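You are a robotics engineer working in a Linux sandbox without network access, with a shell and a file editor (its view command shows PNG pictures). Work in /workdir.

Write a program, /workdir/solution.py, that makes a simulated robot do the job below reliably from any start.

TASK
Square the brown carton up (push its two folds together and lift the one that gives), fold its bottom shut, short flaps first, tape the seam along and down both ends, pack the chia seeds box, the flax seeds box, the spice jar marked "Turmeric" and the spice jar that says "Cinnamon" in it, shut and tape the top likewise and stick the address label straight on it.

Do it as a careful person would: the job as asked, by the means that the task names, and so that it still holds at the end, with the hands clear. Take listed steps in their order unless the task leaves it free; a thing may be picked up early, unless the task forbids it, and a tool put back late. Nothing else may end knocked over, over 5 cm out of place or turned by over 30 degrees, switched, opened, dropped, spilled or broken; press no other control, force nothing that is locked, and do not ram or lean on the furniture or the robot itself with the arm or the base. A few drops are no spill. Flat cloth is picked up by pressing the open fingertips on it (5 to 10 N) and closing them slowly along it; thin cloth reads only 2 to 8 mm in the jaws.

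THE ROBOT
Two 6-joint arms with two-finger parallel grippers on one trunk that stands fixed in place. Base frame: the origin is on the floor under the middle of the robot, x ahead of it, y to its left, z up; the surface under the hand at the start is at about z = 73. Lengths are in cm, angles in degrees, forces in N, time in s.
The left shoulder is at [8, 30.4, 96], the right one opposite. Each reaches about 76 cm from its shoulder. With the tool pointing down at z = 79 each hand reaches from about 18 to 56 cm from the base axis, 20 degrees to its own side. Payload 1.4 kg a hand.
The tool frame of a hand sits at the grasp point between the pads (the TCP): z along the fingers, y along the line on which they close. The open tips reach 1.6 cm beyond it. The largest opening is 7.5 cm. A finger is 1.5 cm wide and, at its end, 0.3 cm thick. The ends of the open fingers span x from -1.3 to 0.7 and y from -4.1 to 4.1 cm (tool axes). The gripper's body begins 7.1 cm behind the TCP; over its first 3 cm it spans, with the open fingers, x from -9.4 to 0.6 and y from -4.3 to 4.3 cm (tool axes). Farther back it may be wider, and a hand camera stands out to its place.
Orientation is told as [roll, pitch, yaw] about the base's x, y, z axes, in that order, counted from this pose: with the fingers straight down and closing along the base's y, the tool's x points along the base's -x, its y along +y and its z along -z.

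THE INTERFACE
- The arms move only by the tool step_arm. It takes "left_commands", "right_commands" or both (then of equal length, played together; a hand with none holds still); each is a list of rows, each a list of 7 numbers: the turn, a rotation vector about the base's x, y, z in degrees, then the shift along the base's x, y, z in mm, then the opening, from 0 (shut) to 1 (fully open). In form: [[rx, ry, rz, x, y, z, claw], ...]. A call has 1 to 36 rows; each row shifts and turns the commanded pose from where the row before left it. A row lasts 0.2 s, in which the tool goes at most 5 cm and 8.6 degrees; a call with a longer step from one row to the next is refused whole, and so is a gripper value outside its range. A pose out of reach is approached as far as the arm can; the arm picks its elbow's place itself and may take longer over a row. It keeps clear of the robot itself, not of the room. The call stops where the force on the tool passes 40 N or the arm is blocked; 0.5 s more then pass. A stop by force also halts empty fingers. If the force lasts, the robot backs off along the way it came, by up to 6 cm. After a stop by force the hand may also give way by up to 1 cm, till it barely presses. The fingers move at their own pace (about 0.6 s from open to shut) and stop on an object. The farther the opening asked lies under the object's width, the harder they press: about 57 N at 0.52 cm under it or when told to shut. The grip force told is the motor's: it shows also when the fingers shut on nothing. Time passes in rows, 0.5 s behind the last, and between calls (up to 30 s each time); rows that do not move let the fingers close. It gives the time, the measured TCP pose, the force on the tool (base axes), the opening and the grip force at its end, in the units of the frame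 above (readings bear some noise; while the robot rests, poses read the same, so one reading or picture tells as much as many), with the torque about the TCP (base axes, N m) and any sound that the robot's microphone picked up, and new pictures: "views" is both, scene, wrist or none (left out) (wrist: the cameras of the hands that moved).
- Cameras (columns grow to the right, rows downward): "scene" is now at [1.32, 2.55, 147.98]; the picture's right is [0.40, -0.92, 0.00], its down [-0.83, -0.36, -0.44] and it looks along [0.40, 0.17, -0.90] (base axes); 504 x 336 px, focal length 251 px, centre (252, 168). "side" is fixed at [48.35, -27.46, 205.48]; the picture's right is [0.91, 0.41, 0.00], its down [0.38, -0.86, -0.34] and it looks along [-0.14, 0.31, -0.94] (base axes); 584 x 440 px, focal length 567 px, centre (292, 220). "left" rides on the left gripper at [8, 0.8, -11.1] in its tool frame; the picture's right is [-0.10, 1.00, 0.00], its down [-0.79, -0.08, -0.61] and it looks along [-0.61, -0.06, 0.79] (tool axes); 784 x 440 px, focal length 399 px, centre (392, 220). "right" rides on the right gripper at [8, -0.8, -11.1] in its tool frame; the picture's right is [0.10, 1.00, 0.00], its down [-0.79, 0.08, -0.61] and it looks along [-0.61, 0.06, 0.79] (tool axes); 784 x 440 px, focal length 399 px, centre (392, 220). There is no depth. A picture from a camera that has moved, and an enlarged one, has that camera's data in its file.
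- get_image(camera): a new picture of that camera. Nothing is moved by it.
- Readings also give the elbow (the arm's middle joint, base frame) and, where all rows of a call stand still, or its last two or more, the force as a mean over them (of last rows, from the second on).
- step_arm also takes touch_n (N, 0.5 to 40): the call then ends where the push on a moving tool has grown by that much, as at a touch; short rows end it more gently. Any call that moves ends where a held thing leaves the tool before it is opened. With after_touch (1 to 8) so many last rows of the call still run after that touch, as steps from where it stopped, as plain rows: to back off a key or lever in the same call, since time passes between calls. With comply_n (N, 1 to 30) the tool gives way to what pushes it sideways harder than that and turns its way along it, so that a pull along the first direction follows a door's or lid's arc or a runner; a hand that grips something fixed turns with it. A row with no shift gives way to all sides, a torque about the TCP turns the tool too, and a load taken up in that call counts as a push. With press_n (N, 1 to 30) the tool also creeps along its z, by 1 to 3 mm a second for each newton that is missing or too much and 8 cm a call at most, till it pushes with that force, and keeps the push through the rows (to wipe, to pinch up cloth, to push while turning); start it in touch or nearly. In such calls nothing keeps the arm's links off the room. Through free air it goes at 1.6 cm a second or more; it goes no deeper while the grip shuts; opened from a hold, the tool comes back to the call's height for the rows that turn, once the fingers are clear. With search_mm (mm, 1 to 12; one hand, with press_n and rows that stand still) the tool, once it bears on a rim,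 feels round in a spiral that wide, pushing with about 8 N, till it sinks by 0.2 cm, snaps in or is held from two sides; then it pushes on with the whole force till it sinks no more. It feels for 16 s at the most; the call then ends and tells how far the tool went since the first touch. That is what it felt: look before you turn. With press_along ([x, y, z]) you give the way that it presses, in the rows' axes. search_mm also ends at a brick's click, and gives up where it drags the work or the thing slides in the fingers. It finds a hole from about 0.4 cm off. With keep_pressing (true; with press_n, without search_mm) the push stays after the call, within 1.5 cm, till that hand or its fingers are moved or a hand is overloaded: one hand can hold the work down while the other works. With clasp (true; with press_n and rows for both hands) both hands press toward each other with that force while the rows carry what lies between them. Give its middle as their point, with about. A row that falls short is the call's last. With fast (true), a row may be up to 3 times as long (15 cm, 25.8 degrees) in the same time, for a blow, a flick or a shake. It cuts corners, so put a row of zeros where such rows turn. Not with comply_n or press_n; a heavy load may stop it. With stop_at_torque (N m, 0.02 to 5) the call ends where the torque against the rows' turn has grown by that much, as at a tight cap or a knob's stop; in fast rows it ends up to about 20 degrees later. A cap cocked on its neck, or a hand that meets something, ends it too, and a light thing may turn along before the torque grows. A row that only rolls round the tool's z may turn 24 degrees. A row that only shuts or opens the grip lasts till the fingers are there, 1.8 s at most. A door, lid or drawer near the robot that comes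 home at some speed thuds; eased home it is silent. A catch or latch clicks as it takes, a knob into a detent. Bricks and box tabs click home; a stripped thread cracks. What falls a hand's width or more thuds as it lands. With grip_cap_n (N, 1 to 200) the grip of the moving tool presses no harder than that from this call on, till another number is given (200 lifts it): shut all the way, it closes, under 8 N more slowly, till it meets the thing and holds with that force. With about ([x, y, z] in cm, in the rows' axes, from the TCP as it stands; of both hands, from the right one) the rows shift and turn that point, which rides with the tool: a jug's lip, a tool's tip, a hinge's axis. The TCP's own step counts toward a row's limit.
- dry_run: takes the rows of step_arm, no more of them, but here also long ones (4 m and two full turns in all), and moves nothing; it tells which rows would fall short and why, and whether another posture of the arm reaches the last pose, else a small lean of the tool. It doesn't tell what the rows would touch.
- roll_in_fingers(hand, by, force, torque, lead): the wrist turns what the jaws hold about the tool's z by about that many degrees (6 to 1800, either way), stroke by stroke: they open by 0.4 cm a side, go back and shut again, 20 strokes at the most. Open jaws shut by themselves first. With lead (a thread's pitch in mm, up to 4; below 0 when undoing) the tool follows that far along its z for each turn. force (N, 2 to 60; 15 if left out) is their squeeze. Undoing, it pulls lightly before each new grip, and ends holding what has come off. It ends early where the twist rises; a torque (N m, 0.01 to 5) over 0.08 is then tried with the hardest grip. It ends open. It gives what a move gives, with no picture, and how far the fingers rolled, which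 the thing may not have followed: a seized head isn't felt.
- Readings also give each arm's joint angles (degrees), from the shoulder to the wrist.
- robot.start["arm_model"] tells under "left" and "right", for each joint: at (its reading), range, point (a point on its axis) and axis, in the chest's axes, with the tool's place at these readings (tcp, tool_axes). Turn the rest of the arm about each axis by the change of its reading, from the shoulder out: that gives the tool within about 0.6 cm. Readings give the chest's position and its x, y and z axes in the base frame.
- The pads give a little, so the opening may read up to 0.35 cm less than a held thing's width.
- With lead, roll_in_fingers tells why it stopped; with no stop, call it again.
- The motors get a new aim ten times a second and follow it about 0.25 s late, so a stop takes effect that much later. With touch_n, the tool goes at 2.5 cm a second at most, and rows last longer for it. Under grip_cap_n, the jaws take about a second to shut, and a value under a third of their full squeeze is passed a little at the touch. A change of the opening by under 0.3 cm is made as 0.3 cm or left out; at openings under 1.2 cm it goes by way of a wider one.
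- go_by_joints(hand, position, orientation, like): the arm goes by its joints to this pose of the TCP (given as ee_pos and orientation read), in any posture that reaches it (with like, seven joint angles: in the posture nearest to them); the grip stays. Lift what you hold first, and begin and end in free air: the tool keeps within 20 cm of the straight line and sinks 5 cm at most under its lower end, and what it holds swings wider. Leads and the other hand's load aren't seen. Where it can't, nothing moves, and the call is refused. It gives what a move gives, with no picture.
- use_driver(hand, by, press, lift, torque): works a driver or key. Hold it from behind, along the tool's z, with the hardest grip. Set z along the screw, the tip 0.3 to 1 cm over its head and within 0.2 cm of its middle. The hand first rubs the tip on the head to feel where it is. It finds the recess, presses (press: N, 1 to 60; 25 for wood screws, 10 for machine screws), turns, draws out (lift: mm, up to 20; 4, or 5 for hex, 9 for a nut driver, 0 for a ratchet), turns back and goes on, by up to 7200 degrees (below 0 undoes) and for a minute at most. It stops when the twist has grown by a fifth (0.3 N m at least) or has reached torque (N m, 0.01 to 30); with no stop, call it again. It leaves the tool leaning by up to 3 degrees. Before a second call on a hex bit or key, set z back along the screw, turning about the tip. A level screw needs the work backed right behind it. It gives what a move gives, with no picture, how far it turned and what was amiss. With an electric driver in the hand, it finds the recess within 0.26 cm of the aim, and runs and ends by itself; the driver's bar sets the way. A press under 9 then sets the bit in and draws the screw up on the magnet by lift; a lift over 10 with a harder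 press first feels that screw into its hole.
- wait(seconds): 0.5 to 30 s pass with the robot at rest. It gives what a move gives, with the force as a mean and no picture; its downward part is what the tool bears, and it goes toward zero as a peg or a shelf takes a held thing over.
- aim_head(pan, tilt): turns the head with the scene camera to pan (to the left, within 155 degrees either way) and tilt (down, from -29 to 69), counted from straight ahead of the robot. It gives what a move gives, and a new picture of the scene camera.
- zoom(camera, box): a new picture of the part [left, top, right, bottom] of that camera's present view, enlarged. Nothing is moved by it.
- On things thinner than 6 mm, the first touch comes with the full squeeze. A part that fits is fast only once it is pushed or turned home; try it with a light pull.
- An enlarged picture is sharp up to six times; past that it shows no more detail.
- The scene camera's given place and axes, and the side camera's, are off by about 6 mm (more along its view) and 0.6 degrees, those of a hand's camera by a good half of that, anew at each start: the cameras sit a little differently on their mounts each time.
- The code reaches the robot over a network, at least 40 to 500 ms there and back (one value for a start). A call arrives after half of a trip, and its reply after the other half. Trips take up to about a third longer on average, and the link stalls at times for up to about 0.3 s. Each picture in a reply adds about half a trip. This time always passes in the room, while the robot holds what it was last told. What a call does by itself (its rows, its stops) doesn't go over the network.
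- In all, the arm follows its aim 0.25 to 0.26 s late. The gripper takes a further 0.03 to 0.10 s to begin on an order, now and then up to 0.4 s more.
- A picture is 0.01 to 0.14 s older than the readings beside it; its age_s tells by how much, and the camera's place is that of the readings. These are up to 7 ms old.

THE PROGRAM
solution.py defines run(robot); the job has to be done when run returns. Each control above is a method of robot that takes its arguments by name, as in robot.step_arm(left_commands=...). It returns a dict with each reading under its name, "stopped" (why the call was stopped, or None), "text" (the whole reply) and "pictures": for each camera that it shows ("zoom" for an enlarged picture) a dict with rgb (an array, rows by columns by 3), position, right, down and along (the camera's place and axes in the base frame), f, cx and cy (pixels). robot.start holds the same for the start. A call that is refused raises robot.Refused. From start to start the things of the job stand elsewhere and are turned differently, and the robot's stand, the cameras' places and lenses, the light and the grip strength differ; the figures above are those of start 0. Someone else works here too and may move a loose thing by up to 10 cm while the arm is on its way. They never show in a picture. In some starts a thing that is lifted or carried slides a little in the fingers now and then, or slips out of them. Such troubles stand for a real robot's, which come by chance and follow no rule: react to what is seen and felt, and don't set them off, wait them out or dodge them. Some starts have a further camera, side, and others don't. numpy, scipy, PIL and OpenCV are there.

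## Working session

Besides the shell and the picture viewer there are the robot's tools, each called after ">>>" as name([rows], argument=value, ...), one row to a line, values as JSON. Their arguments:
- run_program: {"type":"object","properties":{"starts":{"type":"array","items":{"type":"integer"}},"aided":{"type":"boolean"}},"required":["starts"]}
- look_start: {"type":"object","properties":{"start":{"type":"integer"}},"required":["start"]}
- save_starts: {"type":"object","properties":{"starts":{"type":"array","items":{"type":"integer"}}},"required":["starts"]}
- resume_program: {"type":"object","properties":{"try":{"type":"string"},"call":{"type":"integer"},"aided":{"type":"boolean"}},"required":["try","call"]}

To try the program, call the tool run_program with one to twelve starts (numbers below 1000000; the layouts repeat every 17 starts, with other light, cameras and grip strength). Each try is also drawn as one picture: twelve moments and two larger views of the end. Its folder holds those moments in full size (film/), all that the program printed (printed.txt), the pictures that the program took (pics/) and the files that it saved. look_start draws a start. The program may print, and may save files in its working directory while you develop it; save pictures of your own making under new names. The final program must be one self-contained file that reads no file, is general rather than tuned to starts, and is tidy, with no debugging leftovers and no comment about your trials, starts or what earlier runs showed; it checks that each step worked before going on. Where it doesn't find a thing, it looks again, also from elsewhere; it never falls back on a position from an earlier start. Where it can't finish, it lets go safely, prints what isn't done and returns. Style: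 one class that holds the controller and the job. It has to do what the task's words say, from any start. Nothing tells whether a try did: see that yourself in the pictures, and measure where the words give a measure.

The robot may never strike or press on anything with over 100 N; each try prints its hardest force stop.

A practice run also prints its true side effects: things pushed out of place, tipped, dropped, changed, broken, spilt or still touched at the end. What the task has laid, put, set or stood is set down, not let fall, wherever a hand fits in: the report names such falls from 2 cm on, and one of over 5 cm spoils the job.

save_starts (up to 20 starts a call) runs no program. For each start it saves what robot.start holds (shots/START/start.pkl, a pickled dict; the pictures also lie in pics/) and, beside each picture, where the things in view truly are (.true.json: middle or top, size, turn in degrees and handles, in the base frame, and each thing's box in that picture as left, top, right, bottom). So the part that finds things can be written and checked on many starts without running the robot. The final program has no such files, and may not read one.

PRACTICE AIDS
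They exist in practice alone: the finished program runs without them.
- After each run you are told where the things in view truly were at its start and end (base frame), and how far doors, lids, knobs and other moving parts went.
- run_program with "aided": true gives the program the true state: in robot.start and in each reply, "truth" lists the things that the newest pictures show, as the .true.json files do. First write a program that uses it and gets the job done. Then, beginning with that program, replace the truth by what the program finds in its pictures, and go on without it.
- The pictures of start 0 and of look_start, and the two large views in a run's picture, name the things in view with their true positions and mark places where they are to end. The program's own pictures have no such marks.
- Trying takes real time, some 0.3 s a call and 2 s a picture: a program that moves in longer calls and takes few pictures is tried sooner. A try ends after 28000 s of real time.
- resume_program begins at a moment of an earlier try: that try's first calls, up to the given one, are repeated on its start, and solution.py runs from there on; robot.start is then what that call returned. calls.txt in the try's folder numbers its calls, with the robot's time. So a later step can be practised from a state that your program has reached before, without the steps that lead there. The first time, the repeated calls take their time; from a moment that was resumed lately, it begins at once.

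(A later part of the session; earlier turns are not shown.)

```bash
cd /workdir
python3 tools/mont.py view/a.png 2 1 runs/006_start14/pics/004_right.png runs/006_start14/pics/007_zoom.png runs/006_start14/pics/011_zoom.png runs/006_start14/pics/014_zoom.png runs/006_start14/pics/016_right.png runs/006_start14/pics/017_zoom.png; grep -h -o '{"name": "[^"]*tape[^}]*}' runs/006_start14/pics/*.true.json shots/*/pics/*.true.json 2>/dev/null | sort -u | head -8
```

```text
(no output)
```

View /workdir/view/a.png

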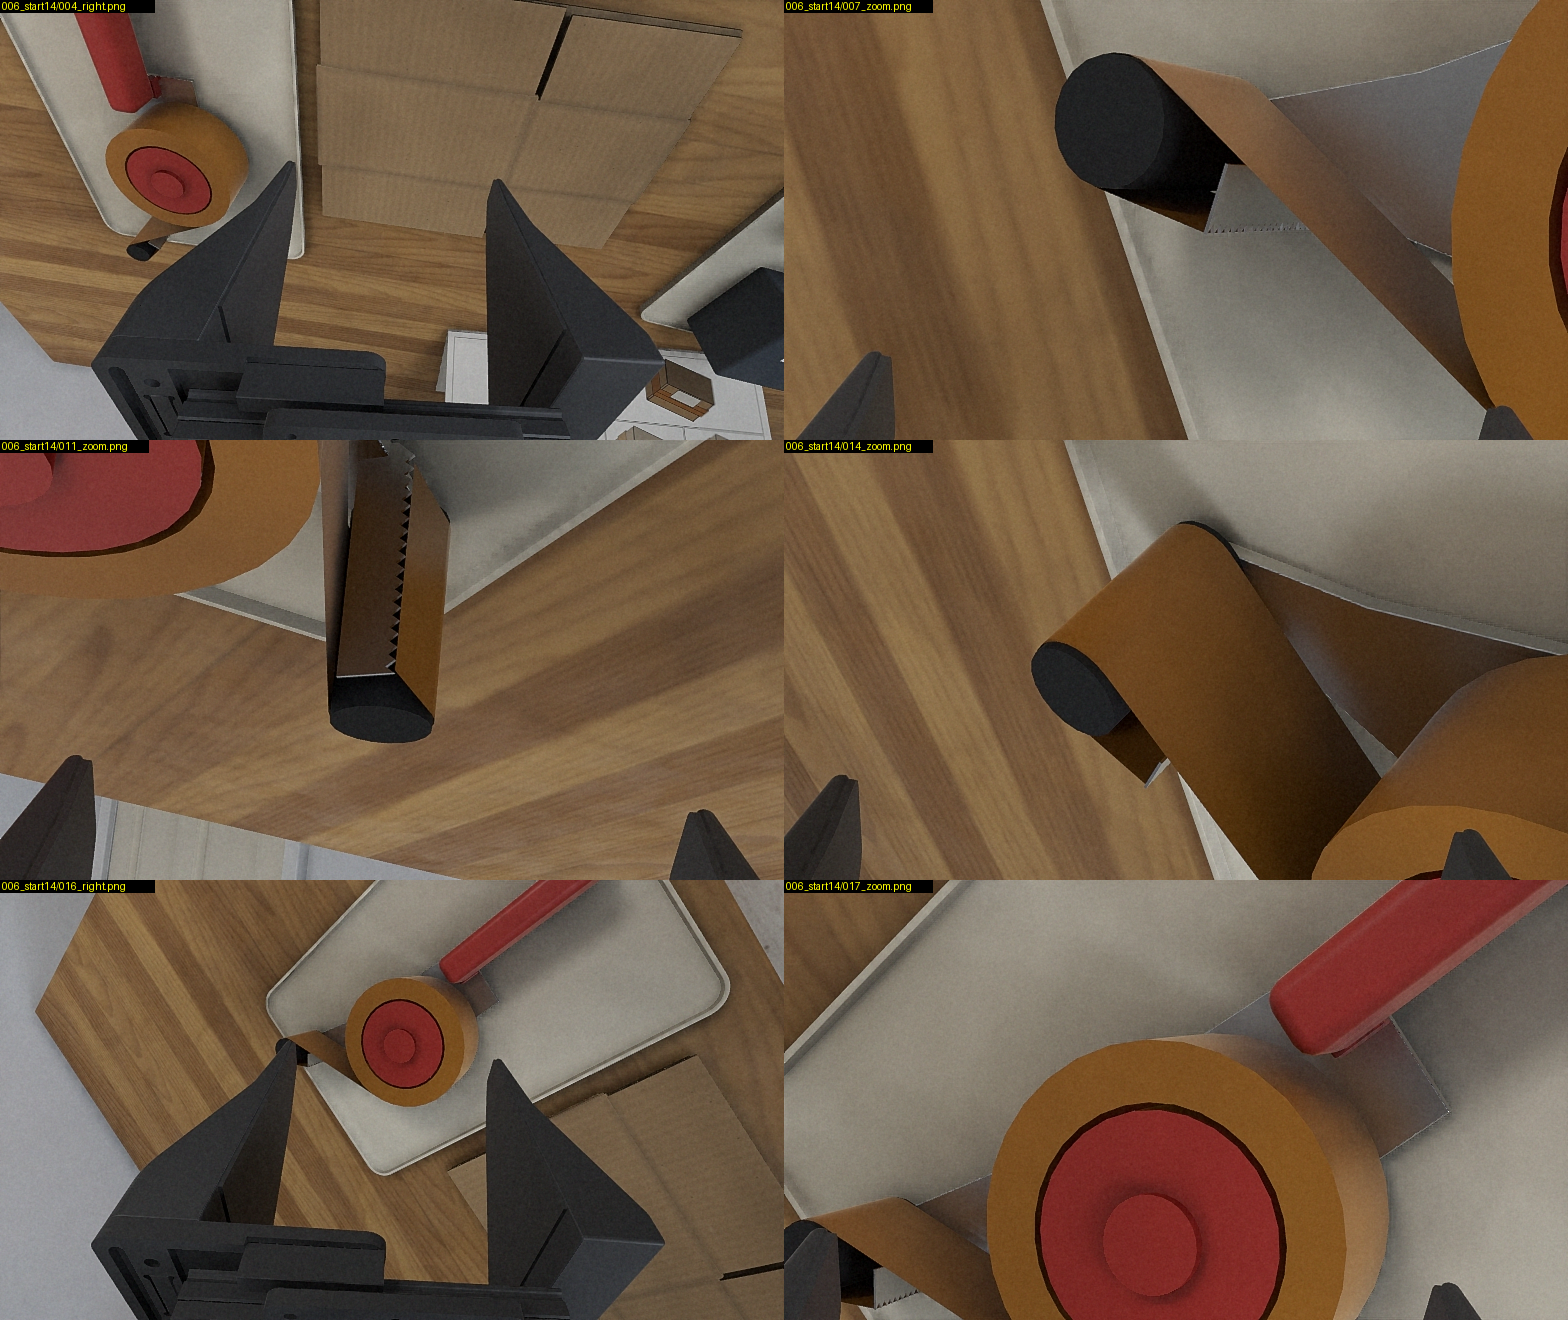

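```bash
cd /workdir && cat > exp/e9.py <<'EOF'
def run(robot):
    b=Bot(robot); b.tr=[]
    c=np.array([47.2,-14.4,73]); ya=math.radians(-86.3); e=np.array([math.cos(ya),math.sin(ya),0]); n=np.cross(Z,e)
    G=rot(Z,1); gc=np.array([48.7,-49.9,76.4]); t=40
    Rg=G@rot(Y,-t)@DOWN; pg=gc+G@[-7.3,-2.0,-.1]
    b.path({h:[(b.cmd[h][0]+12*Z,b.cmd[h][1])] for h in ('left','right')},grip={'right':.8})
    b.path({'right':[(pg+10*Z,Rg)]}); b.path({'right':[(pg+3*Z,Rg)]},hold=2,views='wrist')
    b.path({'right':[(pg,Rg)]},step=1,hold=2); b.show('at',['right'])
    b.go('right',g=0,hold=5,views='wrist'); b.show('shut',['right']); b.snap(gc); print(b.truth('red tape gun'))
    p,R=b.pose('right'); b.mem['gR']=R.T@G; b.mem['gp']=R.T@(gc-p)
    b.by('right',10*Z,step=1.5,hold=3); b.show('lifted',['right']); b.snap(gc+10*Z); print(b.truth('red tape gun'))
    roller=np.array([14.3,-5.2,0])
    def hand(P,Gw): R=Gw@b.mem['gR'].T; return P-Gw@roller-R@b.mem['gp'],R
    Gw=np.c_[-Z,e,np.cross(-Z,e)]
    b.by('right',12*Z)
    b.go('right',*hand(c+16*e+8*Z+1*n,Gw),hold=3,step=2.5,turn=6); b.show('nose down',['right']); b.snap(c+16*e+12*Z); print(b.truth('red tape gun'))
    b.call('get_image',camera='side')
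EOF
./mk exp/e9.py 010_start3 15
```

```text
(no output)
```

>>> resume_program(try="010_start3", call=15, aided=true)

```text
start 3: the program crashed; ended at 41 s after 10 calls; force stops 0; side effects: kit gun is still touched; picture: runs/018_start3/film.png
truly, at the start (base frame, cm): brown carton middle [47.2, -14.4, 73.2], turned -86.0 degrees; chia seeds box middle [43.1, 16.8, 77.2], turned -76.0 degrees; brown carton inside top [43.0, -14.6, 79.8], turned -86.0 degrees; flax seeds box middle [45.0, 6.3, 77.2], turned -85.0 degrees; spice jar middle [34.7, 15.1, 77.0], turned -70.0 degrees; spice jar middle [36.6, 4.7, 77.0], turned -88.0 degrees; address label middle [53.9, 13.5, 81.0], turned -80.0 degrees; lid middle [34.7, 15.1, 79.9], turned -70.0 degrees; lid middle [36.6, 4.7, 79.9], turned -88.0 degrees; brown carton left bottom flap middle [39.3, -12.3, 73.8], turned to 0.0 degrees (shut 90.0, open 0.0); brown carton front bottom flap middle [39.1, -14.9, 73.2], turned to 0.0 degrees (shut 90.0, open 0.0); parcel parts tray middle [47.9, 12.4, 73.4], turned -80.0 degrees; brown carton left wall middle [47.1, -11.9, 73.8], turned to 2.0 degrees (shut 90.0, open 0.0); brown carton back bottom flap middle [39.9, -27.8, 74.0], turned to 0.0 degrees (shut 90.0, open 0.0); label feeder middle [57.7, 14.1, 77.2], turned -80.0 degrees; brown carton back wall middle [48.0, -27.3, 74.0], turned to 178.0 degrees (shut 90.0, open 0.0)
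truly, at the end (base frame, cm): brown carton middle [46.8, -11.7, 73.2], turned -87.0 degrees; chia seeds box middle [43.1, 16.8, 77.2], turned -76.0 degrees; brown carton inside top [42.5, -11.9, 79.9], turned -87.0 degrees; flax seeds box middle [45.0, 6.3, 77.2], turned -85.0 degrees; spice jar middle [34.7, 15.1, 77.0], turned -70.0 degrees; spice jar middle [36.6, 4.7, 77.0], turned -88.0 degrees; address label middle [53.9, 13.5, 81.0], turned -80.0 degrees; red tape gun middle [46.8, -49.9, 94.5], turned 0.0 degrees; brown carton left wall middle [46.6, -9.2, 73.8], turned to 2.0 degrees (shut 90.0, open 0.0); lid middle [36.6, 4.7, 79.9], turned -88.0 degrees; brown carton left bottom flap middle [38.9, -9.5, 73.8], turned to 0.0 degrees (shut 90.0, open 0.0); brown carton left top flap middle [54.4, -8.8, 73.8], turned to 0.0 degrees (shut 90.0, open 0.0); brown carton front bottom flap middle [38.6, -12.1, 73.2], turned to -0.0 degrees (shut 90.0, open 0.0); brown carton front top flap middle [54.9, -11.2, 73.2], turned to 0.1 degrees (shut 90.0, open 0.0); parcel parts tray middle [47.9, 12.4, 73.4], turned -80.0 degrees; lid middle [34.7, 15.1, 79.9], turned -70.0 degrees
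truly, parts that move: brown carton left bottom flap turns from 90 (shut) to 0 (open) degrees: 0 at the start, 0 to 0 on the way, 0 at the end; brown carton front bottom flap turns from 90 (shut) to 0 (open) degrees: 0 at the start, 0 to 0 on the way, -0 at the end; brown carton left wall turns from 90 (shut) to 0 (open) degrees: 2 at the start, 2 to 2 on the way, 2 at the end; brown carton back bottom flap turns from 90 (shut) to 0 (open) degrees: 0 at the start, 0 to 0 on the way, 0 at the end; brown carton back wall turns from 90 (shut) to 0 (open) degrees: 178 at the start, 178 to 178 on the way, 178 at the end; brown carton right wall turns from 90 (shut) to 0 (open) degrees: 2 at the start, 2 to 2 on the way, 2 at the end; brown carton right bottom flap turns from 90 (shut) to 0 (open) degrees: -0 at the start, -0 to -0 on the way, -0 at the end; brown carton left top flap turns from 90 (shut) to 0 (open) degrees: 0 at the start, 0 to 0 on the way, 0 at the end
[19] at |r p 41.4 -52.1 76.6 dp -0.0 -0.1 0.3 dR 0 F -0.3 -0.1 0.2 w 6.03
[20] shut |r p 41.5 -52.2 76.6 dp 0.0 -0.1 0.3 dR 0 F 0.1 -0.3 1.5 w 2.18
[{'name': 'red tape gun', 'centre': [48.7, -50.5, 76.4], 'size': [30.7, 12.5, 5.8], 'yaw': 0.0, 'tilt': 0, 'foot_top_z': [73.5, 79.3], 'handles': [[39.3, -52.3, 76.4]]}]
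[23] lifted |r p 39.4 -51.2 83.9 dp -2.1 0.8 -2.4 dR 6 F 0.8 0.1 -4.0 w 2.18
[{'name': 'red tape gun', 'centre': [46.5, -49.5, 82.9], 'size': [30.7, 12.5, 5.8], 'yaw': 0.0, 'tilt': 6, 'foot_top_z': [78.3, 87.6], 'handles': [[37.2, -51.2, 83.8]]}]
Traceback (most recent call last):
  File "solution.py", line 173, in run
    b.go('right',*hand(c+16*e+8*Z+1*n,Gw),hold=3,step=2.5,turn=6); b.show('nose down',['right']); b.snap(c+16*e+12*Z); print(b.truth('red tape gun'))
    ~~~~^^^^^^^^^^^^^^^^^^^^^^^^^^^^^^^^^^^^^^^^^^^^^^^^^^^^^^^^^
  File "solution.py", line 134, in go
    return s.path({h:[(p,R,F)]},grip=None if g is None else {h:g},**k)
           ~~~~~~^^^^^^^^^^^^^^^^^^^^^^^^^^^^^^^^^^^^^^^^^^^^^^^^^^^^^
  File "solution.py", line 115, in path
    trace[h]+=[cur[h]]*hold; rd=[s.toread(h,*t) for t in [first[h]]+trace[h]]
                                 ~~~~~~~~^^^^^^
  File "solution.py", line 79, in toread
    if m<0: raise Exception(f'unreachable {h} {p} z={R[:,2]} x={R[:,0]} {q}')
            ^^^^^^^^^^^^^^^^^^^^^^^^^^^^^^^^^^^^^^^^^^^^^^^^^^^^^^^^^^^^^^^^^
Exception: unreachable right [ 47.69 -37.11 101.71] z=[ 0.74  0.1  -0.66] x=[0.48 0.61 0.63] [-21.13  -1.04 121.66  18.76  70.38 124.75]
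```

```bash
cd /workdir && ./last _ 3 .75
```

```text
runs/018_start3
```

View /workdir/view/a.png

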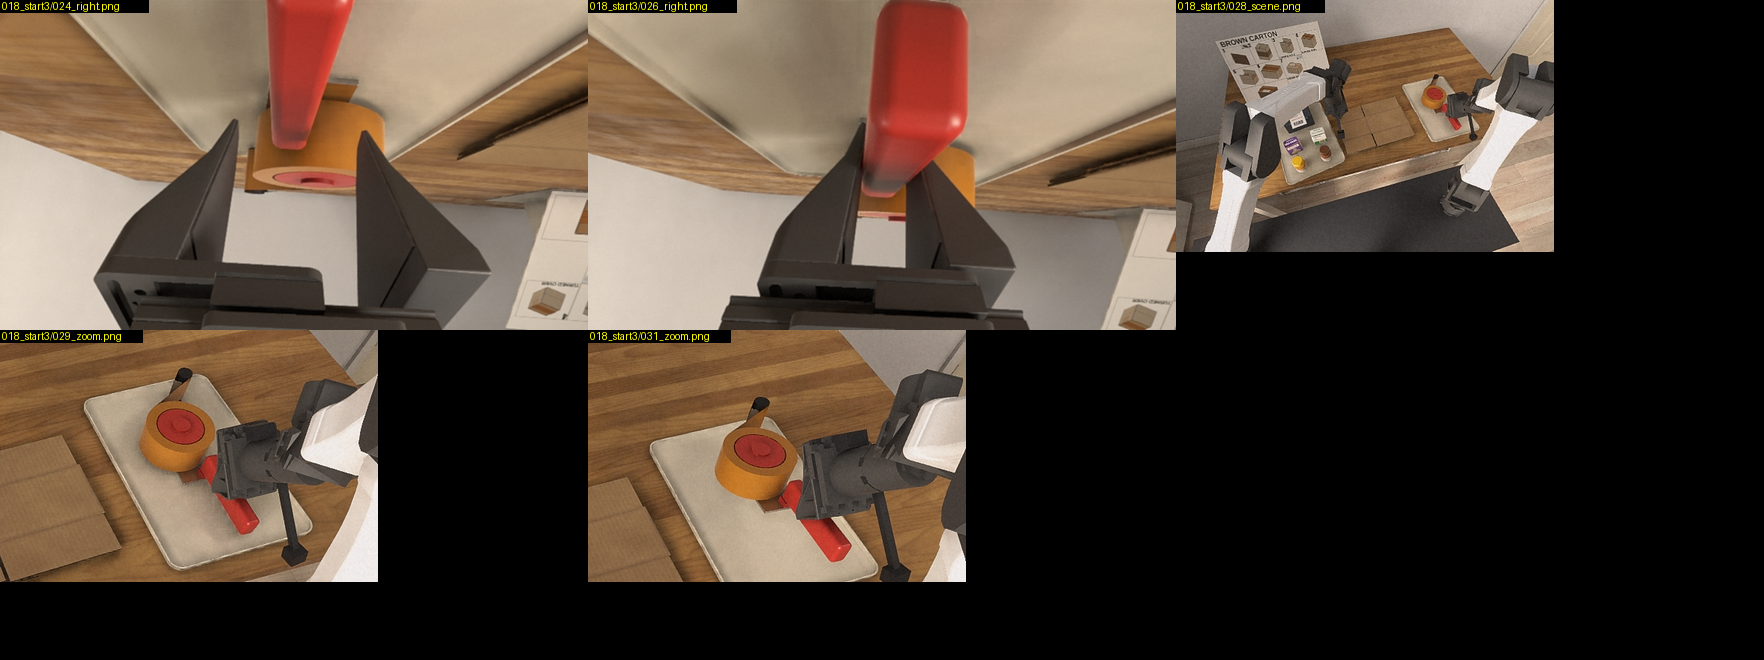

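```bash
cd /workdir
cat > tools/gs.py <<'EOF'
exec(open('/workdir/lib.py').read())
def grip(t,front): 
    R=rot(Y,-t)@DOWN
    return R@np.diag([-1,-1,1]) if front else R
roller=np.array([14.3,-5.2,0]); tcp=np.array([-7.3,-2,0])
def pose(P,d,g,Rg):
    gx=d*math.sin(math.radians(g))-Z*math.cos(math.radians(g)); gz=np.cross(-Z,-d); G=np.c_[gx,np.cross(gz,gx),gz]
    return P+G@(tcp-roller),G@Rg
def ranges(ok,gs):
    s='';a=None
    for g,o in list(zip(gs,ok))+[(gs[-1]+5,False)]:
        if o and a is None: a=g
        if not o and a is not None: s+=f'{a}..{g-5} '; a=None
    return s.ljust(22)
gs=list(range(-110,91,5))
for C in (np.array([42,-22,90.]),):
  for t,front in ((0,0),(25,0),(50,0),(-25,0),(0,1),(25,1)):
    print('t',t,'front',front)
    for az in range(0,360,30):
        d=rot(Z,az)@X; s=''
        for k in (-10,0,10):
            s+=ranges([ik('right',*pose(C+k*d,d,g,grip(t,front)))[1]>4 for g in gs],gs)
        if s.strip(): print('  travel az',az,s)
EOF
python3 tools/gs.py
```

```text
t 0 front 0
  travel az 30 65..90                90..90                                      
  travel az 60 -85..-70 55..60       -110..-70             -110..-70             
  travel az 90 -70..-70              -80..-70              -110..-70             
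  travel az 120 -70..-70 70..90                             -70..-70              
  travel az 150 -70..-70 70..90       70..90                -85..-75 70..70       
  travel az 180                                             -110..-95             
t 25 front 0
  travel az 30 70..90                20..80                15..80                
  travel az 60                       70..70                                      
  travel az 90 -85..-80 85..85                                                   
  travel az 120 -70..-70              -80..-75              -85..-85 85..85       
  travel az 150 -70..-35              -85..-85 -60..-60     -85..-85              
  travel az 180 -75..-30              -65..-35              -110..-90             
t 50 front 0
  travel az 0                                             40..85                
  travel az 30                       15..60                15..65                
  travel az 60 85..85                                                            
  travel az 120 -85..-85                                                          
  travel az 150 -70..-5               5..5                                        
  travel az 180 -75..-20              -80..-20              -110..-90             
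  travel az 210 -75..-50                                                          
t -25 front 0
  travel az 30 -110..-90 80..90      -110..-75             -110..-60             
  travel az 60                       -110..-80             -110..-55             
  travel az 90                                             -110..-80             
  travel az 150 -110..-105 60..90     -110..-105                                  
  travel az 180 55..90                80..90                -110..-100            
t 0 front 1
  travel az 30 70..90                75..90                                      
  travel az 60 -110..45              -110..45 70..70       -75..50               
  travel az 90 -85..75               -100..65              -110..60              
  travel az 120 -70..90               -75..90               -85..70               
  travel az 150 -65..50               -85..-80 -55..90      -55..90               
  travel az 180                       -110..-95             -110..-90             
t 25 front 1
  travel az 30                       20..40 90..90         15..65                
  travel az 60 -50..80               -30..60               -15..60               
  travel az 90 -90..90               -80..85               -65..75               
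  travel az 120 -80..40               -85..75               -90..90               
  travel az 150 -70..0                -65..20               -80..35               
  travel az 180 -35..-30              -110..-85             -110..-90             
```

```bash
cd /workdir && python3 - <<'EOF'
import json,numpy as np
exec(open('lib.py').read())
L=json.load(open('runs/018_start3/log.json'))
for l in L: print(l['F'],l['T'],np.array(l['qc'])-l['q'])
s=open('lib.py').read()
s=s.replace("""        q,m=s.joints(h,p,R)
        if m>=0 and F is not None""","""        q,m=s.joints(h,p,R)
        if h in s.mem.get('load',{}):
            w,c=s.mem['load'][h]; F=(np.zeros(6) if F is None else F)+np.r_[w*Z,np.cross(R@c,w*Z)/100]
        if m>=0 and F is not None""")
s=s.replace("    def by(s,h,d","""    def carry(s,h,w,c):
        p,R=s.cmd[h]; F=np.r_[w*Z,np.cross(R@c,w*Z)/100]; s.go(h,F=F); s.ff[h]=np.zeros(6); s.mem['load']={h:(w,np.array(c))}
    def by(s,h,d""")
open('lib.py','w').write(s)
EOF
cat > exp/e9.py <<'EOF'
def run(robot):
    b=Bot(robot); b.tr=[]
    c=np.array([47.2,-14.4,73]); ya=math.radians(-86.3); e=np.array([math.cos(ya),math.sin(ya),0]); n=np.cross(Z,e)
    G=rot(Z,1); gc=np.array([48.7,-49.9,76.4]); t=20
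    Rl=rot(Y,-t)@DOWN@np.diag([-1,-1,1]); tcp=np.array([-6.8,-2.0,-.2]); piv=np.array([2,.5,0])
    b.path({h:[(b.cmd[h][0]+12*Z,b.cmd[h][1])] for h in ('left','right')})
    for a in range(0,60,2):
        if b.joints('right',gc+G@tcp,rot(Z,a)@G@Rl)[1]>4: break
    print('swivel',a); G2=rot(Z,a)@G; Rg=G2@Rl; pg=gc+G@tcp; gc2=gc+G@piv-G2@piv
    b.jump('right',pg+12*Z,Rg); b.go('right',g=1,hold=3); b.go('right',pg+4*Z,hold=1,views='wrist')
    b.go('right',pg,step=1,hold=1); b.show('at',['right'])
    b.go('right',g=.65,hold=2); b.go('right',gc2+G2@tcp,g=.5,step=.7,hold=1)
    b.go('right',g=0,hold=5,views='wrist'); b.show('shut',['right']); b.snap(gc); T=b.truth('red tape gun')[0]; print(T)
    G2=rot(Z,T['yaw']); gc2=np.array(T['centre'])
    p,R=b.pose('right'); b.mem['gR']=R.T@G2; b.mem['gp']=R.T@(gc2-p)
    b.carry('right',4.5,R.T@(gc2+G2@[1,0,0]-p))
    b.by('right',10*Z,step=1.5,hold=3); b.show('lifted',['right']); b.snap(gc+10*Z); print(b.truth('red tape gun'))
    roller=np.array([14.3,-5.2,0])
    def hand(P,Gw): R=Gw@b.mem['gR'].T; return P-Gw@roller-R@b.mem['gp'],R
    Gw=np.c_[-Z,e,np.cross(-Z,e)]
    b.by('right',12*Z); b.go('left',[30,20,98],DOWN)
    b.jump('right',*hand(c+16*e+14*Z+1*n,Gw)); b.go('right',*hand(c+16*e+8*Z+1*n,Gw),hold=3,step=2.5,turn=6); b.show('nose down',['right']); b.snap(c+16*e+12*Z); print(b.truth('red tape gun'))
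    b.call('get_image',camera='side'); b.save()
EOF
./mk exp/e9.py 010_start3 15
```

```text
[-0.3, -0.1, 0.2] [0.0, 0.03, -0.06] [-0.    0.44  0.22 -0.71 -0.28 -0.01]
[0.1, -0.3, 1.5] [0.04, 0.17, -0.02] [-0.02  0.44  0.07 -0.26 -0.34 -0.13]
[0.8, 0.1, -4.0] [-0.05, 0.42, -0.01] [ 0.05 -1.73 -1.3  -2.82 -1.91  0.18]
```

>>> resume_program(try="010_start3", call=15, aided=true)

```text
start 3: the program crashed; ended at 50 s after 16 calls; force stops 0; side effects: kit gun is still touched; picture: runs/019_start3/film.png
truly, at the start (base frame, cm): brown carton middle [47.2, -14.4, 73.2], turned -86.0 degrees; chia seeds box middle [43.1, 16.8, 77.2], turned -76.0 degrees; brown carton inside top [43.0, -14.6, 79.8], turned -86.0 degrees; flax seeds box middle [45.0, 6.3, 77.2], turned -85.0 degrees; spice jar middle [34.7, 15.1, 77.0], turned -70.0 degrees; spice jar middle [36.6, 4.7, 77.0], turned -88.0 degrees; address label middle [53.9, 13.5, 81.0], turned -80.0 degrees; lid middle [34.7, 15.1, 79.9], turned -70.0 degrees; lid middle [36.6, 4.7, 79.9], turned -88.0 degrees; brown carton left bottom flap middle [39.3, -12.3, 73.8], turned to 0.0 degrees (shut 90.0, open 0.0); brown carton front bottom flap middle [39.1, -14.9, 73.2], turned to 0.0 degrees (shut 90.0, open 0.0); parcel parts tray middle [47.9, 12.4, 73.4], turned -80.0 degrees; brown carton left wall middle [47.1, -11.9, 73.8], turned to 2.0 degrees (shut 90.0, open 0.0); brown carton back bottom flap middle [39.9, -27.8, 74.0], turned to 0.0 degrees (shut 90.0, open 0.0); label feeder middle [57.7, 14.1, 77.2], turned -80.0 degrees; brown carton back wall middle [48.0, -27.3, 74.0], turned to 178.0 degrees (shut 90.0, open 0.0)
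truly, at the end (base frame, cm): brown carton middle [47.2, -14.4, 73.2], turned -86.0 degrees; chia seeds box middle [43.1, 16.8, 77.2], turned -76.0 degrees; brown carton inside top [43.0, -14.6, 79.8], turned -86.0 degrees; flax seeds box middle [45.0, 6.3, 77.2], turned -85.0 degrees; spice jar middle [34.7, 15.1, 77.0], turned -70.0 degrees; spice jar middle [36.6, 4.7, 77.0], turned -88.0 degrees; address label middle [53.9, 13.5, 81.0], turned -80.0 degrees; red tape gun middle [49.4, -50.7, 97.8], turned 25.0 degrees; lid middle [34.7, 15.1, 79.9], turned -70.0 degrees; lid middle [36.6, 4.7, 79.9], turned -88.0 degrees; parcel fittings tray middle [48.9, -50.4, 73.4], turned -89.0 degrees; parcel parts tray middle [47.9, 12.4, 73.4], turned -80.0 degrees; brown carton right bottom flap middle [40.5, -30.3, 73.4], turned to -0.0 degrees (shut 90.0, open 0.0); label feeder middle [57.7, 14.1, 77.2], turned -80.0 degrees; brown carton back bottom flap middle [39.9, -27.8, 74.0], turned to 0.0 degrees (shut 90.0, open 0.0); brown carton back wall middle [48.0, -27.3, 74.0], turned to 178.0 degrees (shut 90.0, open 0.0)
truly, parts that move: brown carton left bottom flap turns from 90 (shut) to 0 (open) degrees: 0 at the start, 0 to 0 on the way, 0 at the end; brown carton front bottom flap turns from 90 (shut) to 0 (open) degrees: 0 at the start, 0 to 0 on the way, 0 at the end; brown carton left wall turns from 90 (shut) to 0 (open) degrees: 2 at the start, 2 to 2 on the way, 2 at the end; brown carton back bottom flap turns from 90 (shut) to 0 (open) degrees: 0 at the start, 0 to 0 on the way, 0 at the end; brown carton back wall turns from 90 (shut) to 0 (open) degrees: 178 at the start, 178 to 178 on the way, 178 at the end; brown carton right wall turns from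 90 (shut) to 0 (open) degrees: 2 at the start, 2 to 2 on the way, 2 at the end; brown carton right bottom flap turns from 90 (shut) to 0 (open) degrees: -0 at the start, -0 to -0 on the way, -0 at the end; brown carton left top flap turns from 90 (shut) to 0 (open) degrees: 0 at the start, 0 to 0 on the way, 0 at the end
swivel 24
[20] at |r p 42.0 -52.0 76.8 dp 0.0 0.0 0.6 dR 0 F 0.4 0.6 2.5 w 7.49
[23] shut |r p 43.5 -55.0 76.2 dp -0.2 0.4 0.0 dR 1 F -0.8 1.0 0.1 w 2.18
{'name': 'red tape gun', 'centre': [49.3, -50.0, 76.4], 'size': [30.7, 12.5, 5.8], 'yaw': 26.0, 'tilt': 0, 'foot_top_z': [73.5, 79.3], 'handles': [[41.6, -55.6, 76.4]]}
[27] lifted |r p 43.6 -55.2 85.8 dp -0.2 0.1 -0.4 dR 1 F 0.0 1.0 -4.5 w 2.18
[{'name': 'red tape gun', 'centre': [49.3, -50.5, 85.9], 'size': [30.7, 12.5, 5.8], 'yaw': 25.0, 'tilt': 0, 'foot_top_z': [82.9, 88.8], 'handles': [[41.5, -56.0, 85.9]]}]
Traceback (most recent call last):
  File "solution.py", line 183, in run
    b.jump('right',*hand(c+16*e+14*Z+1*n,Gw)); b.go('right',*hand(c+16*e+8*Z+1*n,Gw),hold=3,step=2.5,turn=6); b.show('nose down',['right']); b.snap(c+16*e+12*Z); print(b.truth('red tape gun'))
    ~~~~~~^^^^^^^^^^^^^^^^^^^^^^^^^^^^^^^^^^^
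  File "solution.py", line 142, in jump
    r=s.call('go_by_joints',hand=h,position=[float(v) for v in a],orientation=[float(v) for v in torpy(A)])
  File "solution.py", line 86, in call
    s.save(); r=getattr(s.r,name)(**k); s.n+=1
                ~~~~~~~~~~~~~~~~~^^^^^
Refused: it found no way there; nothing moved
```

```bash
cd /workdir && ./last _ 3 .75
```

```text
runs/019_start3
```

View /workdir/view/a.png

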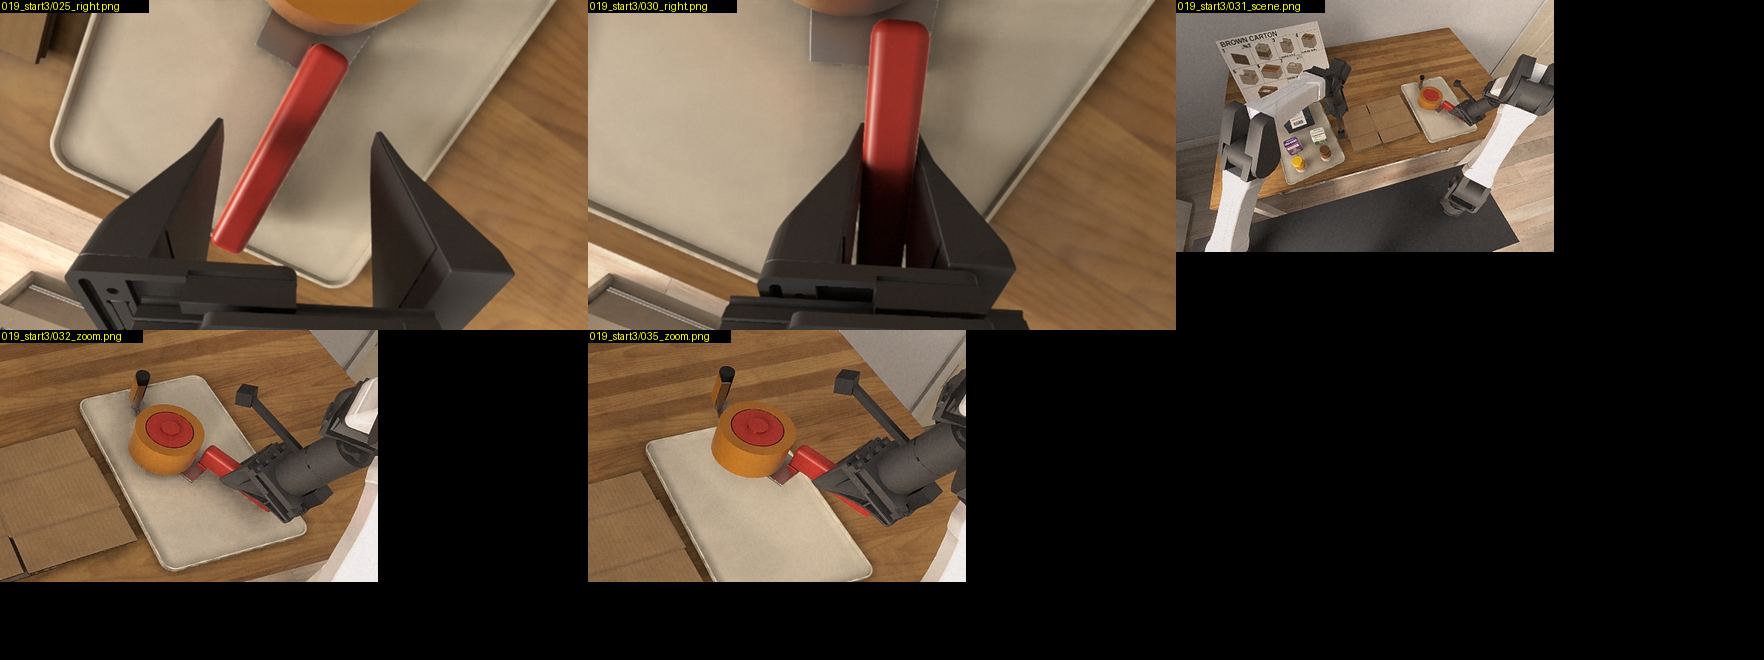

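```bash
cd /workdir
python3 - <<'EOF'
s=open('lib.py').read()
s=s.replace("    def zoom(s,cam","""    def swing(s,h,p,R,**k):
        q0=ik(h,*s.cmd[h])[0]; q1=ik(h,p,R)[0]; N=math.ceil(abs(q1-q0).max()/5)
        return s.path({h:[chain(h,q0+(q1-q0)*t)[:2] for t in np.arange(1,N)/N]+[(p,R)]},**k)
    def zoom(s,cam""")
s=s.replace("            w,c=s.mem['load'][h];","            w,c=s.mem['load'][h]; c=np.array(c);")
open('lib.py','w').write(s)
import json; print(list(json.load(open('runs/019_start3/states.json'))))
EOF
tail -3 runs/019_start3/calls.txt
cat > exp/e10.py <<'EOF'
def run(robot):
    b=Bot(robot); b.tr=[]
    c=np.array([47.2,-14.4,73]); ya=math.radians(-86.3); e=np.array([math.cos(ya),math.sin(ya),0]); n=np.cross(Z,e)
    gR=np.array(b.mem['gR']); gp=np.array(b.mem['gp']); roller=np.array([14.3,-5.2,0])
    def hand(P,g=0,F=(0,0,0)):
        Gw=rot(np.cross(-Z,-e),g)@np.c_[-Z,e,np.cross(-Z,e)]
        R=Gw@gR.T; p=P-Gw@roller-R@gp; F=np.array(F,float); return p,R,np.r_[F,np.cross(P-p,F)/100]
    def rol(): p,R=b.pose('right'); return p+R@(gp+gR@roller)
    def look(tag):
        print(tag,'roller',rol(),'F',b.force('right'),b.last['right_ft_torque'],'w',b.last['right_gripper_width'],[l for l in b.last['text'].split('\n') if 'sound' in l or 'hear' in l])
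        b.snap(rol()+3*Z,half=55)
    b.swing('right',*hand(c+18*e+12*Z+2*n)[:2])
    RL=frame(unit(.6*e+.45*n-.65*Z),x=-e-.7*n)
    b.go('left',c+2*e-6*n+12*Z-1.6*RL[:,2],RL); b.go('left',c+2*e-6*n+1.3*Z-1.6*RL[:,2],step=1.5); b.go('left',F=-12*Z,hold=1)
    b.path({'right':[hand(c+18*e+5*Z+2*n)]},hold=3,step=1.5); look('above'); print(b.truth('red tape gun'))
    for h,F in ((3,0),(2.2,0),(2.1,3),(2.1,6)):
        b.path({'right':[hand(c+18*e+h*Z+2*n,0,-F*Z)]},hold=2,step=.5); look(f'h {h} F {F}')
    for s in (16,13,10):
        b.path({'right':[hand(c+s*e+2.1*Z+2*n,0,-6*Z)]},hold=2,step=.7); look(f's {s}')
    print([t for t in b.tr if 'tape' in t['name']])
    b.call('get_image',camera='left'); b.call('get_image',camera='side');b.save()
EOF
./mk exp/e10.py 019_start3 31
```

```text
['15', '16', '17', '18', '19', '20', '21', '22', '23', '24', '25', '26', '27', '28', '29', '30']
28 45.2 s zoom
29 47.0 s step_arm
30 50.0 s step_armTraceback (most recent call last):
  File "/workdir/./mk", line 6, in <module>
    st=json.load(open(f'/workdir/runs/{sys.argv[2]}/states.json'))[sys.argv[3]]
       ~~~~~~~~~~~~~~~~~~~~~~~~~~~~~~~~~~~~~~~~~~~~~~~~~~~~~~~~~~~^^^^^^^^^^^^^
KeyError: '31'
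```

```bash
cd /workdir && ./mk exp/e10.py 019_start3 30
```

```text
(no output)
```

>>> resume_program(try="019_start3", call=30, aided=true)

```text
start 3: the program ran to its end; ended at 88 s after 24 calls; force stops 0; side effects: kit gun is still touched; kit carton left bottom is still touched; picture: runs/020_start3/film.png
truly, at the start (base frame, cm): brown carton middle [47.2, -14.4, 73.2], turned -86.0 degrees; chia seeds box middle [43.1, 16.8, 77.2], turned -76.0 degrees; brown carton inside top [43.0, -14.6, 79.8], turned -86.0 degrees; flax seeds box middle [45.0, 6.3, 77.2], turned -85.0 degrees; spice jar middle [34.7, 15.1, 77.0], turned -70.0 degrees; spice jar middle [36.6, 4.7, 77.0], turned -88.0 degrees; address label middle [53.9, 13.5, 81.0], turned -80.0 degrees; lid middle [34.7, 15.1, 79.9], turned -70.0 degrees; lid middle [36.6, 4.7, 79.9], turned -88.0 degrees; brown carton left bottom flap middle [39.3, -12.3, 73.8], turned to 0.0 degrees (shut 90.0, open 0.0); brown carton front bottom flap middle [39.1, -14.9, 73.2], turned to 0.0 degrees (shut 90.0, open 0.0); parcel parts tray middle [47.9, 12.4, 73.4], turned -80.0 degrees; brown carton left wall middle [47.1, -11.9, 73.8], turned to 2.0 degrees (shut 90.0, open 0.0); brown carton back bottom flap middle [39.9, -27.8, 74.0], turned to 0.0 degrees (shut 90.0, open 0.0); label feeder middle [57.7, 14.1, 77.2], turned -80.0 degrees; brown carton back wall middle [48.0, -27.3, 74.0], turned to 178.0 degrees (shut 90.0, open 0.0)
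truly, at the end (base frame, cm): chia seeds box middle [43.1, 16.8, 77.2], turned -76.0 degrees; flax seeds box middle [45.0, 6.3, 77.2], turned -85.0 degrees; spice jar middle [34.7, 15.1, 77.0], turned -70.0 degrees; spice jar middle [36.6, 4.7, 77.0], turned -88.0 degrees; address label middle [53.9, 13.5, 81.0], turned -80.0 degrees; brown carton front bottom flap middle [39.1, -14.9, 73.2], turned to -0.0 degrees (shut 90.0, open 0.0); brown carton left bottom flap middle [39.3, -12.3, 73.8], turned to 0.5 degrees (shut 90.0, open 0.0); brown carton left wall middle [47.1, -11.9, 73.8], turned to 2.0 degrees (shut 90.0, open 0.0); red tape gun middle [50.7, -29.9, 89.6], turned 2.0 degrees; brown carton back bottom flap middle [39.9, -27.8, 74.0], turned to 0.0 degrees (shut 90.0, open 0.0); brown carton back wall middle [48.0, -27.3, 74.0], turned to 178.0 degrees (shut 90.0, open 0.0); brown carton left top flap middle [54.8, -11.4, 73.8], turned to 0.0 degrees (shut 90.0, open 0.0); brown carton front top flap middle [55.4, -13.9, 73.2], turned to 0.0 degrees (shut 90.0, open 0.0); brown carton back top flap middle [56.1, -26.8, 74.0], turned to 0.0 degrees (shut 90.0, open 0.0); lid middle [36.6, 4.7, 79.9], turned -88.0 degrees; parcel parts tray middle [47.9, 12.4, 73.4], turned -80.0 degrees
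truly, parts that move: brown carton left bottom flap turns from 90 (shut) to 0 (open) degrees: 0 at the start, 0 to 0.5 on the way, 0.5 at the end; brown carton front bottom flap turns from 90 (shut) to 0 (open) degrees: 0 at the start, 0 to 0 on the way, -0 at the end; brown carton left wall turns from 90 (shut) to 0 (open) degrees: 2 at the start, 2 to 2 on the way, 2 at the end; brown carton back bottom flap turns from 90 (shut) to 0 (open) degrees: 0 at the start, 0 to 0 on the way, 0 at the end; brown carton back wall turns from 90 (shut) to 0 (open) degrees: 178 at the start, 178 to 178 on the way, 178 at the end; brown carton right wall turns from 90 (shut) to 0 (open) degrees: 2 at the start, 2 to 2 on the way, 2 at the end; brown carton right bottom flap turns from 90 (shut) to 0 (open) degrees: -0 at the start, -0 to -0 on the way, -0 at the end; brown carton left top flap turns from 90 (shut) to 0 (open) degrees: 0 at the start, 0 to 0 on the way, 0 at the end
above roller [ 50.39 -32.34  78.37] F [ 0.1  0.3 -3.1] [0.1, 0.09, -0.04] w 2.18 []
[{'name': 'red tape gun', 'centre': [50.8, -37.5, 92.4], 'size': [30.7, 12.5, 5.8], 'yaw': 13.0, 'tilt': 95, 'foot_top_z': [76.7, 108.0], 'handles': [[49.9, -35.9, 101.7]]}]
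h 3 F 0 roller [ 50.41 -32.31  76.5 ] F [ 0.3  0.4 -2.6] [0.07, 0.06, 0.0] w 2.18 []
h 2.2 F 0 roller [ 50.51 -32.32  75.62] F [ 0.6 -0.3 -3.3] [0.13, 0.05, 0.01] w 2.18 []
h 2.1 F 3 roller [ 50.41 -32.36  75.43] F [0.6 0.  0.7] [0.22, 0.19, -0.01] w 2.18 []
h 2.1 F 6 roller [ 50.45 -32.32  75.39] F [ 0.1 -0.2  2.7] [0.3, 0.17, 0.02] w 2.18 []
s 16 roller [ 50.72 -31.11  75.37] F [ 0.  -1.   2.1] [0.18, 0.09, 0.01] w 2.18 []
s 13 roller [ 50.59 -28.13  75.38] F [-0.1 -0.8  1.5] [0.14, 0.04, 0.04] w 2.18 []
s 10 roller [ 50.25 -24.93  75.38] F [ 0.8 -0.4  2. ] [0.15, 0.0, 0.03] w 2.18 []
[{'name': 'red tape gun', 'centre': [50.7, -29.9, 89.6], 'size': [30.7, 12.5, 5.8], 'yaw': 2.0, 'tilt': 96, 'foot_top_z': [74.1, 105.2], 'handles': [[49.7, -28.2, 98.9]]}]
```

```bash
cd /workdir && ./last _ 4 .8
```

```text
runs/020_start3
```

View /workdir/view/a.png

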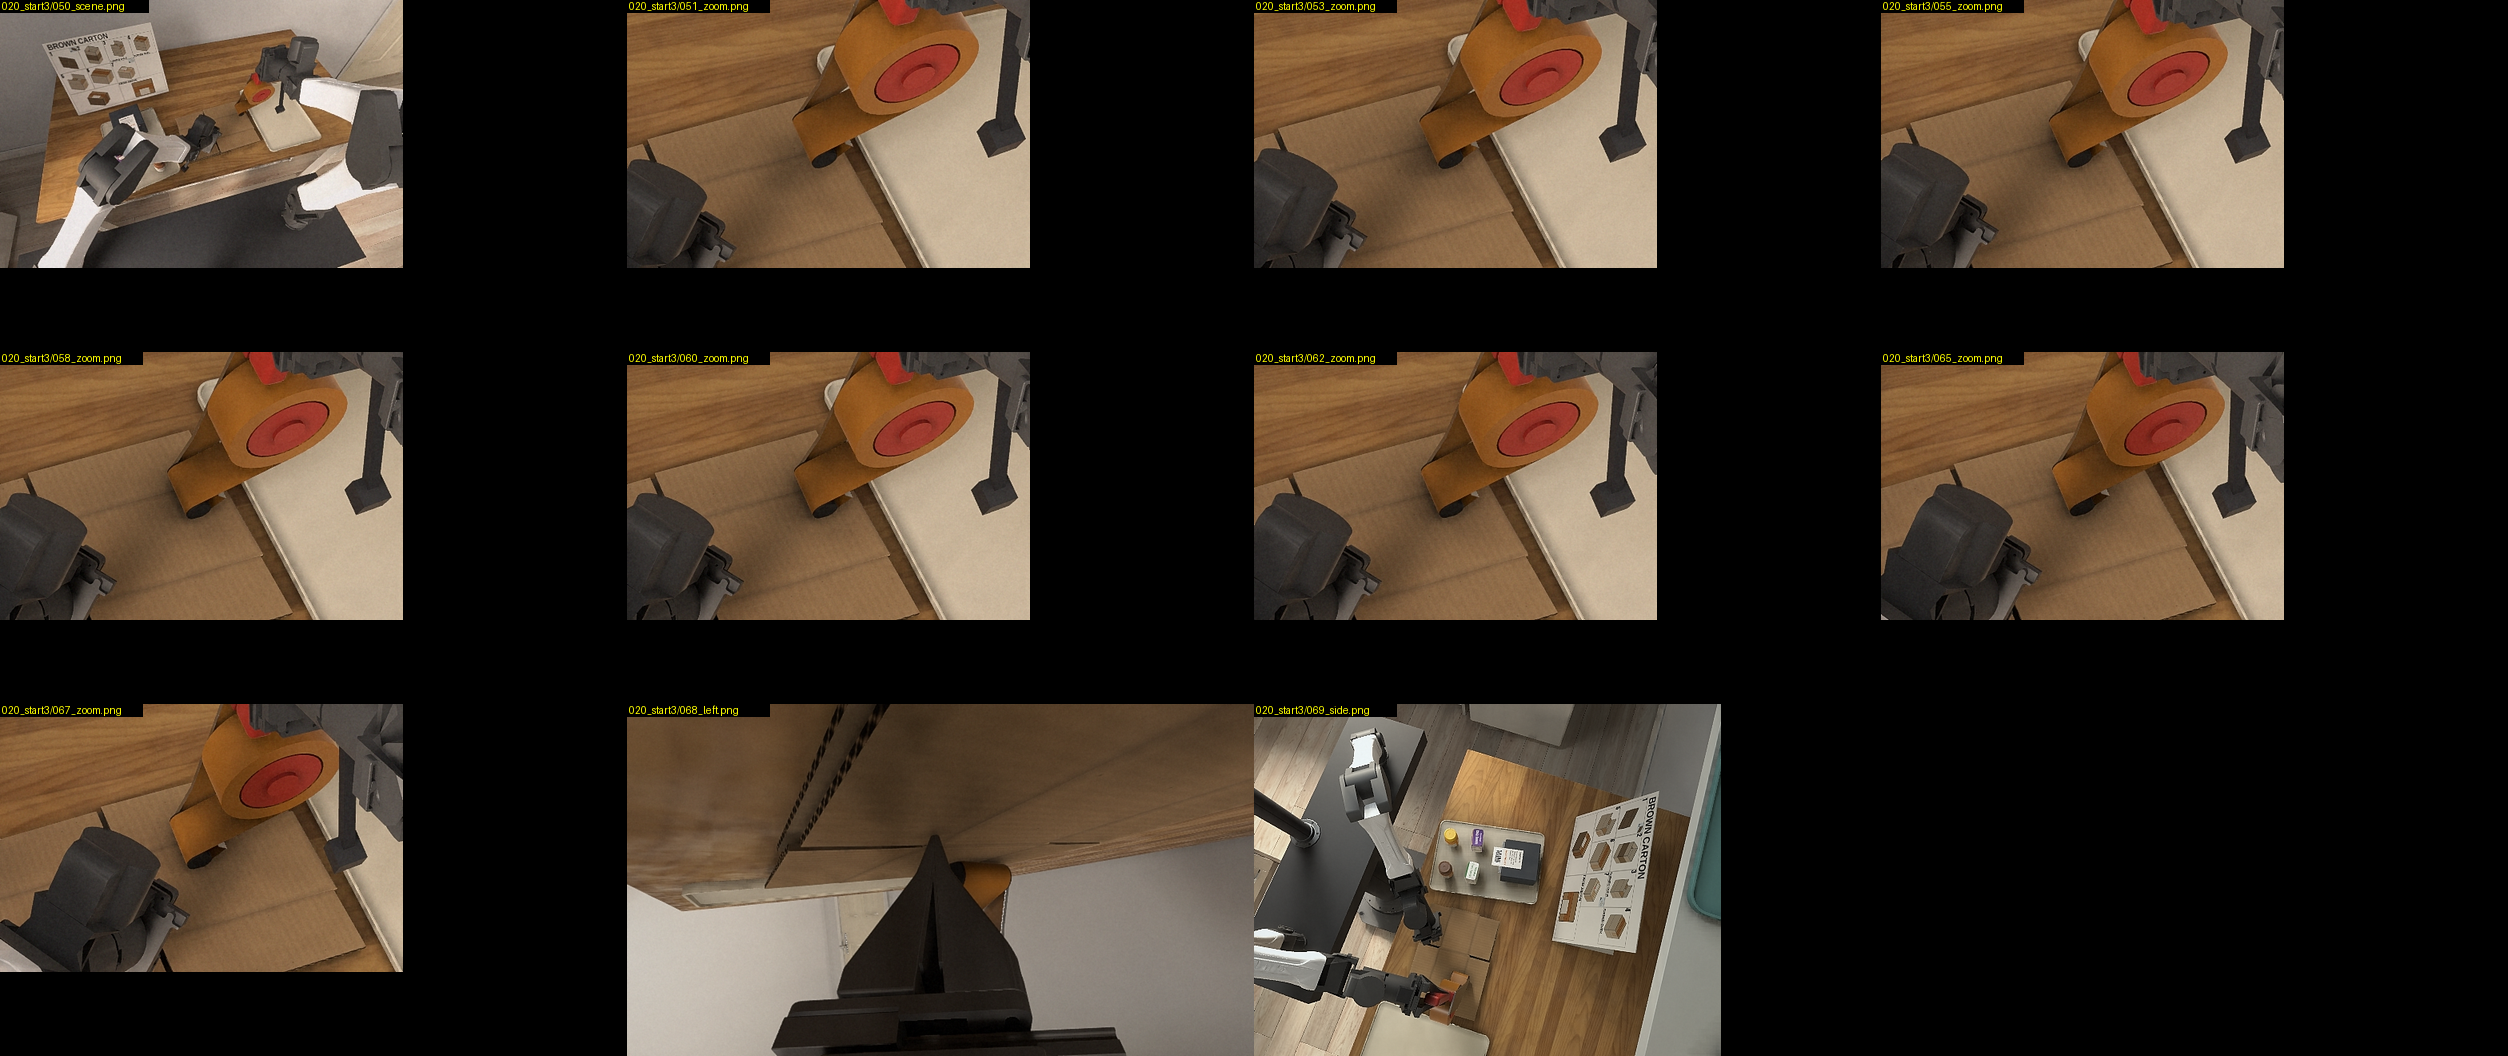

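```bash
cd /workdir && tail -2 runs/020_start3/calls.txt; python3 - <<'EOF'
s=open('/workdir/exp/e10.py').read()
head=s[:s.index("    b.swing(")]
open('/workdir/exp/e11.py','w').write(head+'''    fix=rot(e,-5)
    p,R=b.pose('right'); gR=R.T@fix@R@gR; gp=R.T@fix@R@gp; b.mem['gR']=gR; b.mem['gp']=gp
    print(rol())
    b.path({'right':[hand(c+10*e+5*Z+2*n),hand(c+19*e+5*Z+2*n)]},hold=3,step=1.5); look('above'); print(b.truth('red tape gun'))
    for h,F in ((2.4,0),(2.3,12)):
        b.path({'right':[hand(c+19*e+h*Z+2*n,0,-F*Z)]},hold=3,step=.5); look(f'h {h} F {F}')
    print(b.truth('red tape gun'))
    for s in (16,13,10):
        b.path({'right':[hand(c+s*e+2.3*Z+2*n,0,-12*Z)]},hold=2,step=.7); look(f's {s}')
    print([t for t in b.tr if 'tape' in t['name']])
    b.path({'right':[hand(c+10*e+2.3*Z+2*n,0),hand(c+9*e+6*Z+2*n,-25)]},hold=2,step=.7); look('up')
    b.call('get_image',camera='left'); b.save()
''')
exec(open('/workdir/lib.py').read())
print(rot([0,-1,0],-5)@[0,0,-1],rot([0,-1,0],5)@[0,0,-1])
EOF
```

```text
53 87.5 s get_image
54 88.0 s get_image
[-0.09  0.   -1.  ] [ 0.09  0.   -1.  ]
```

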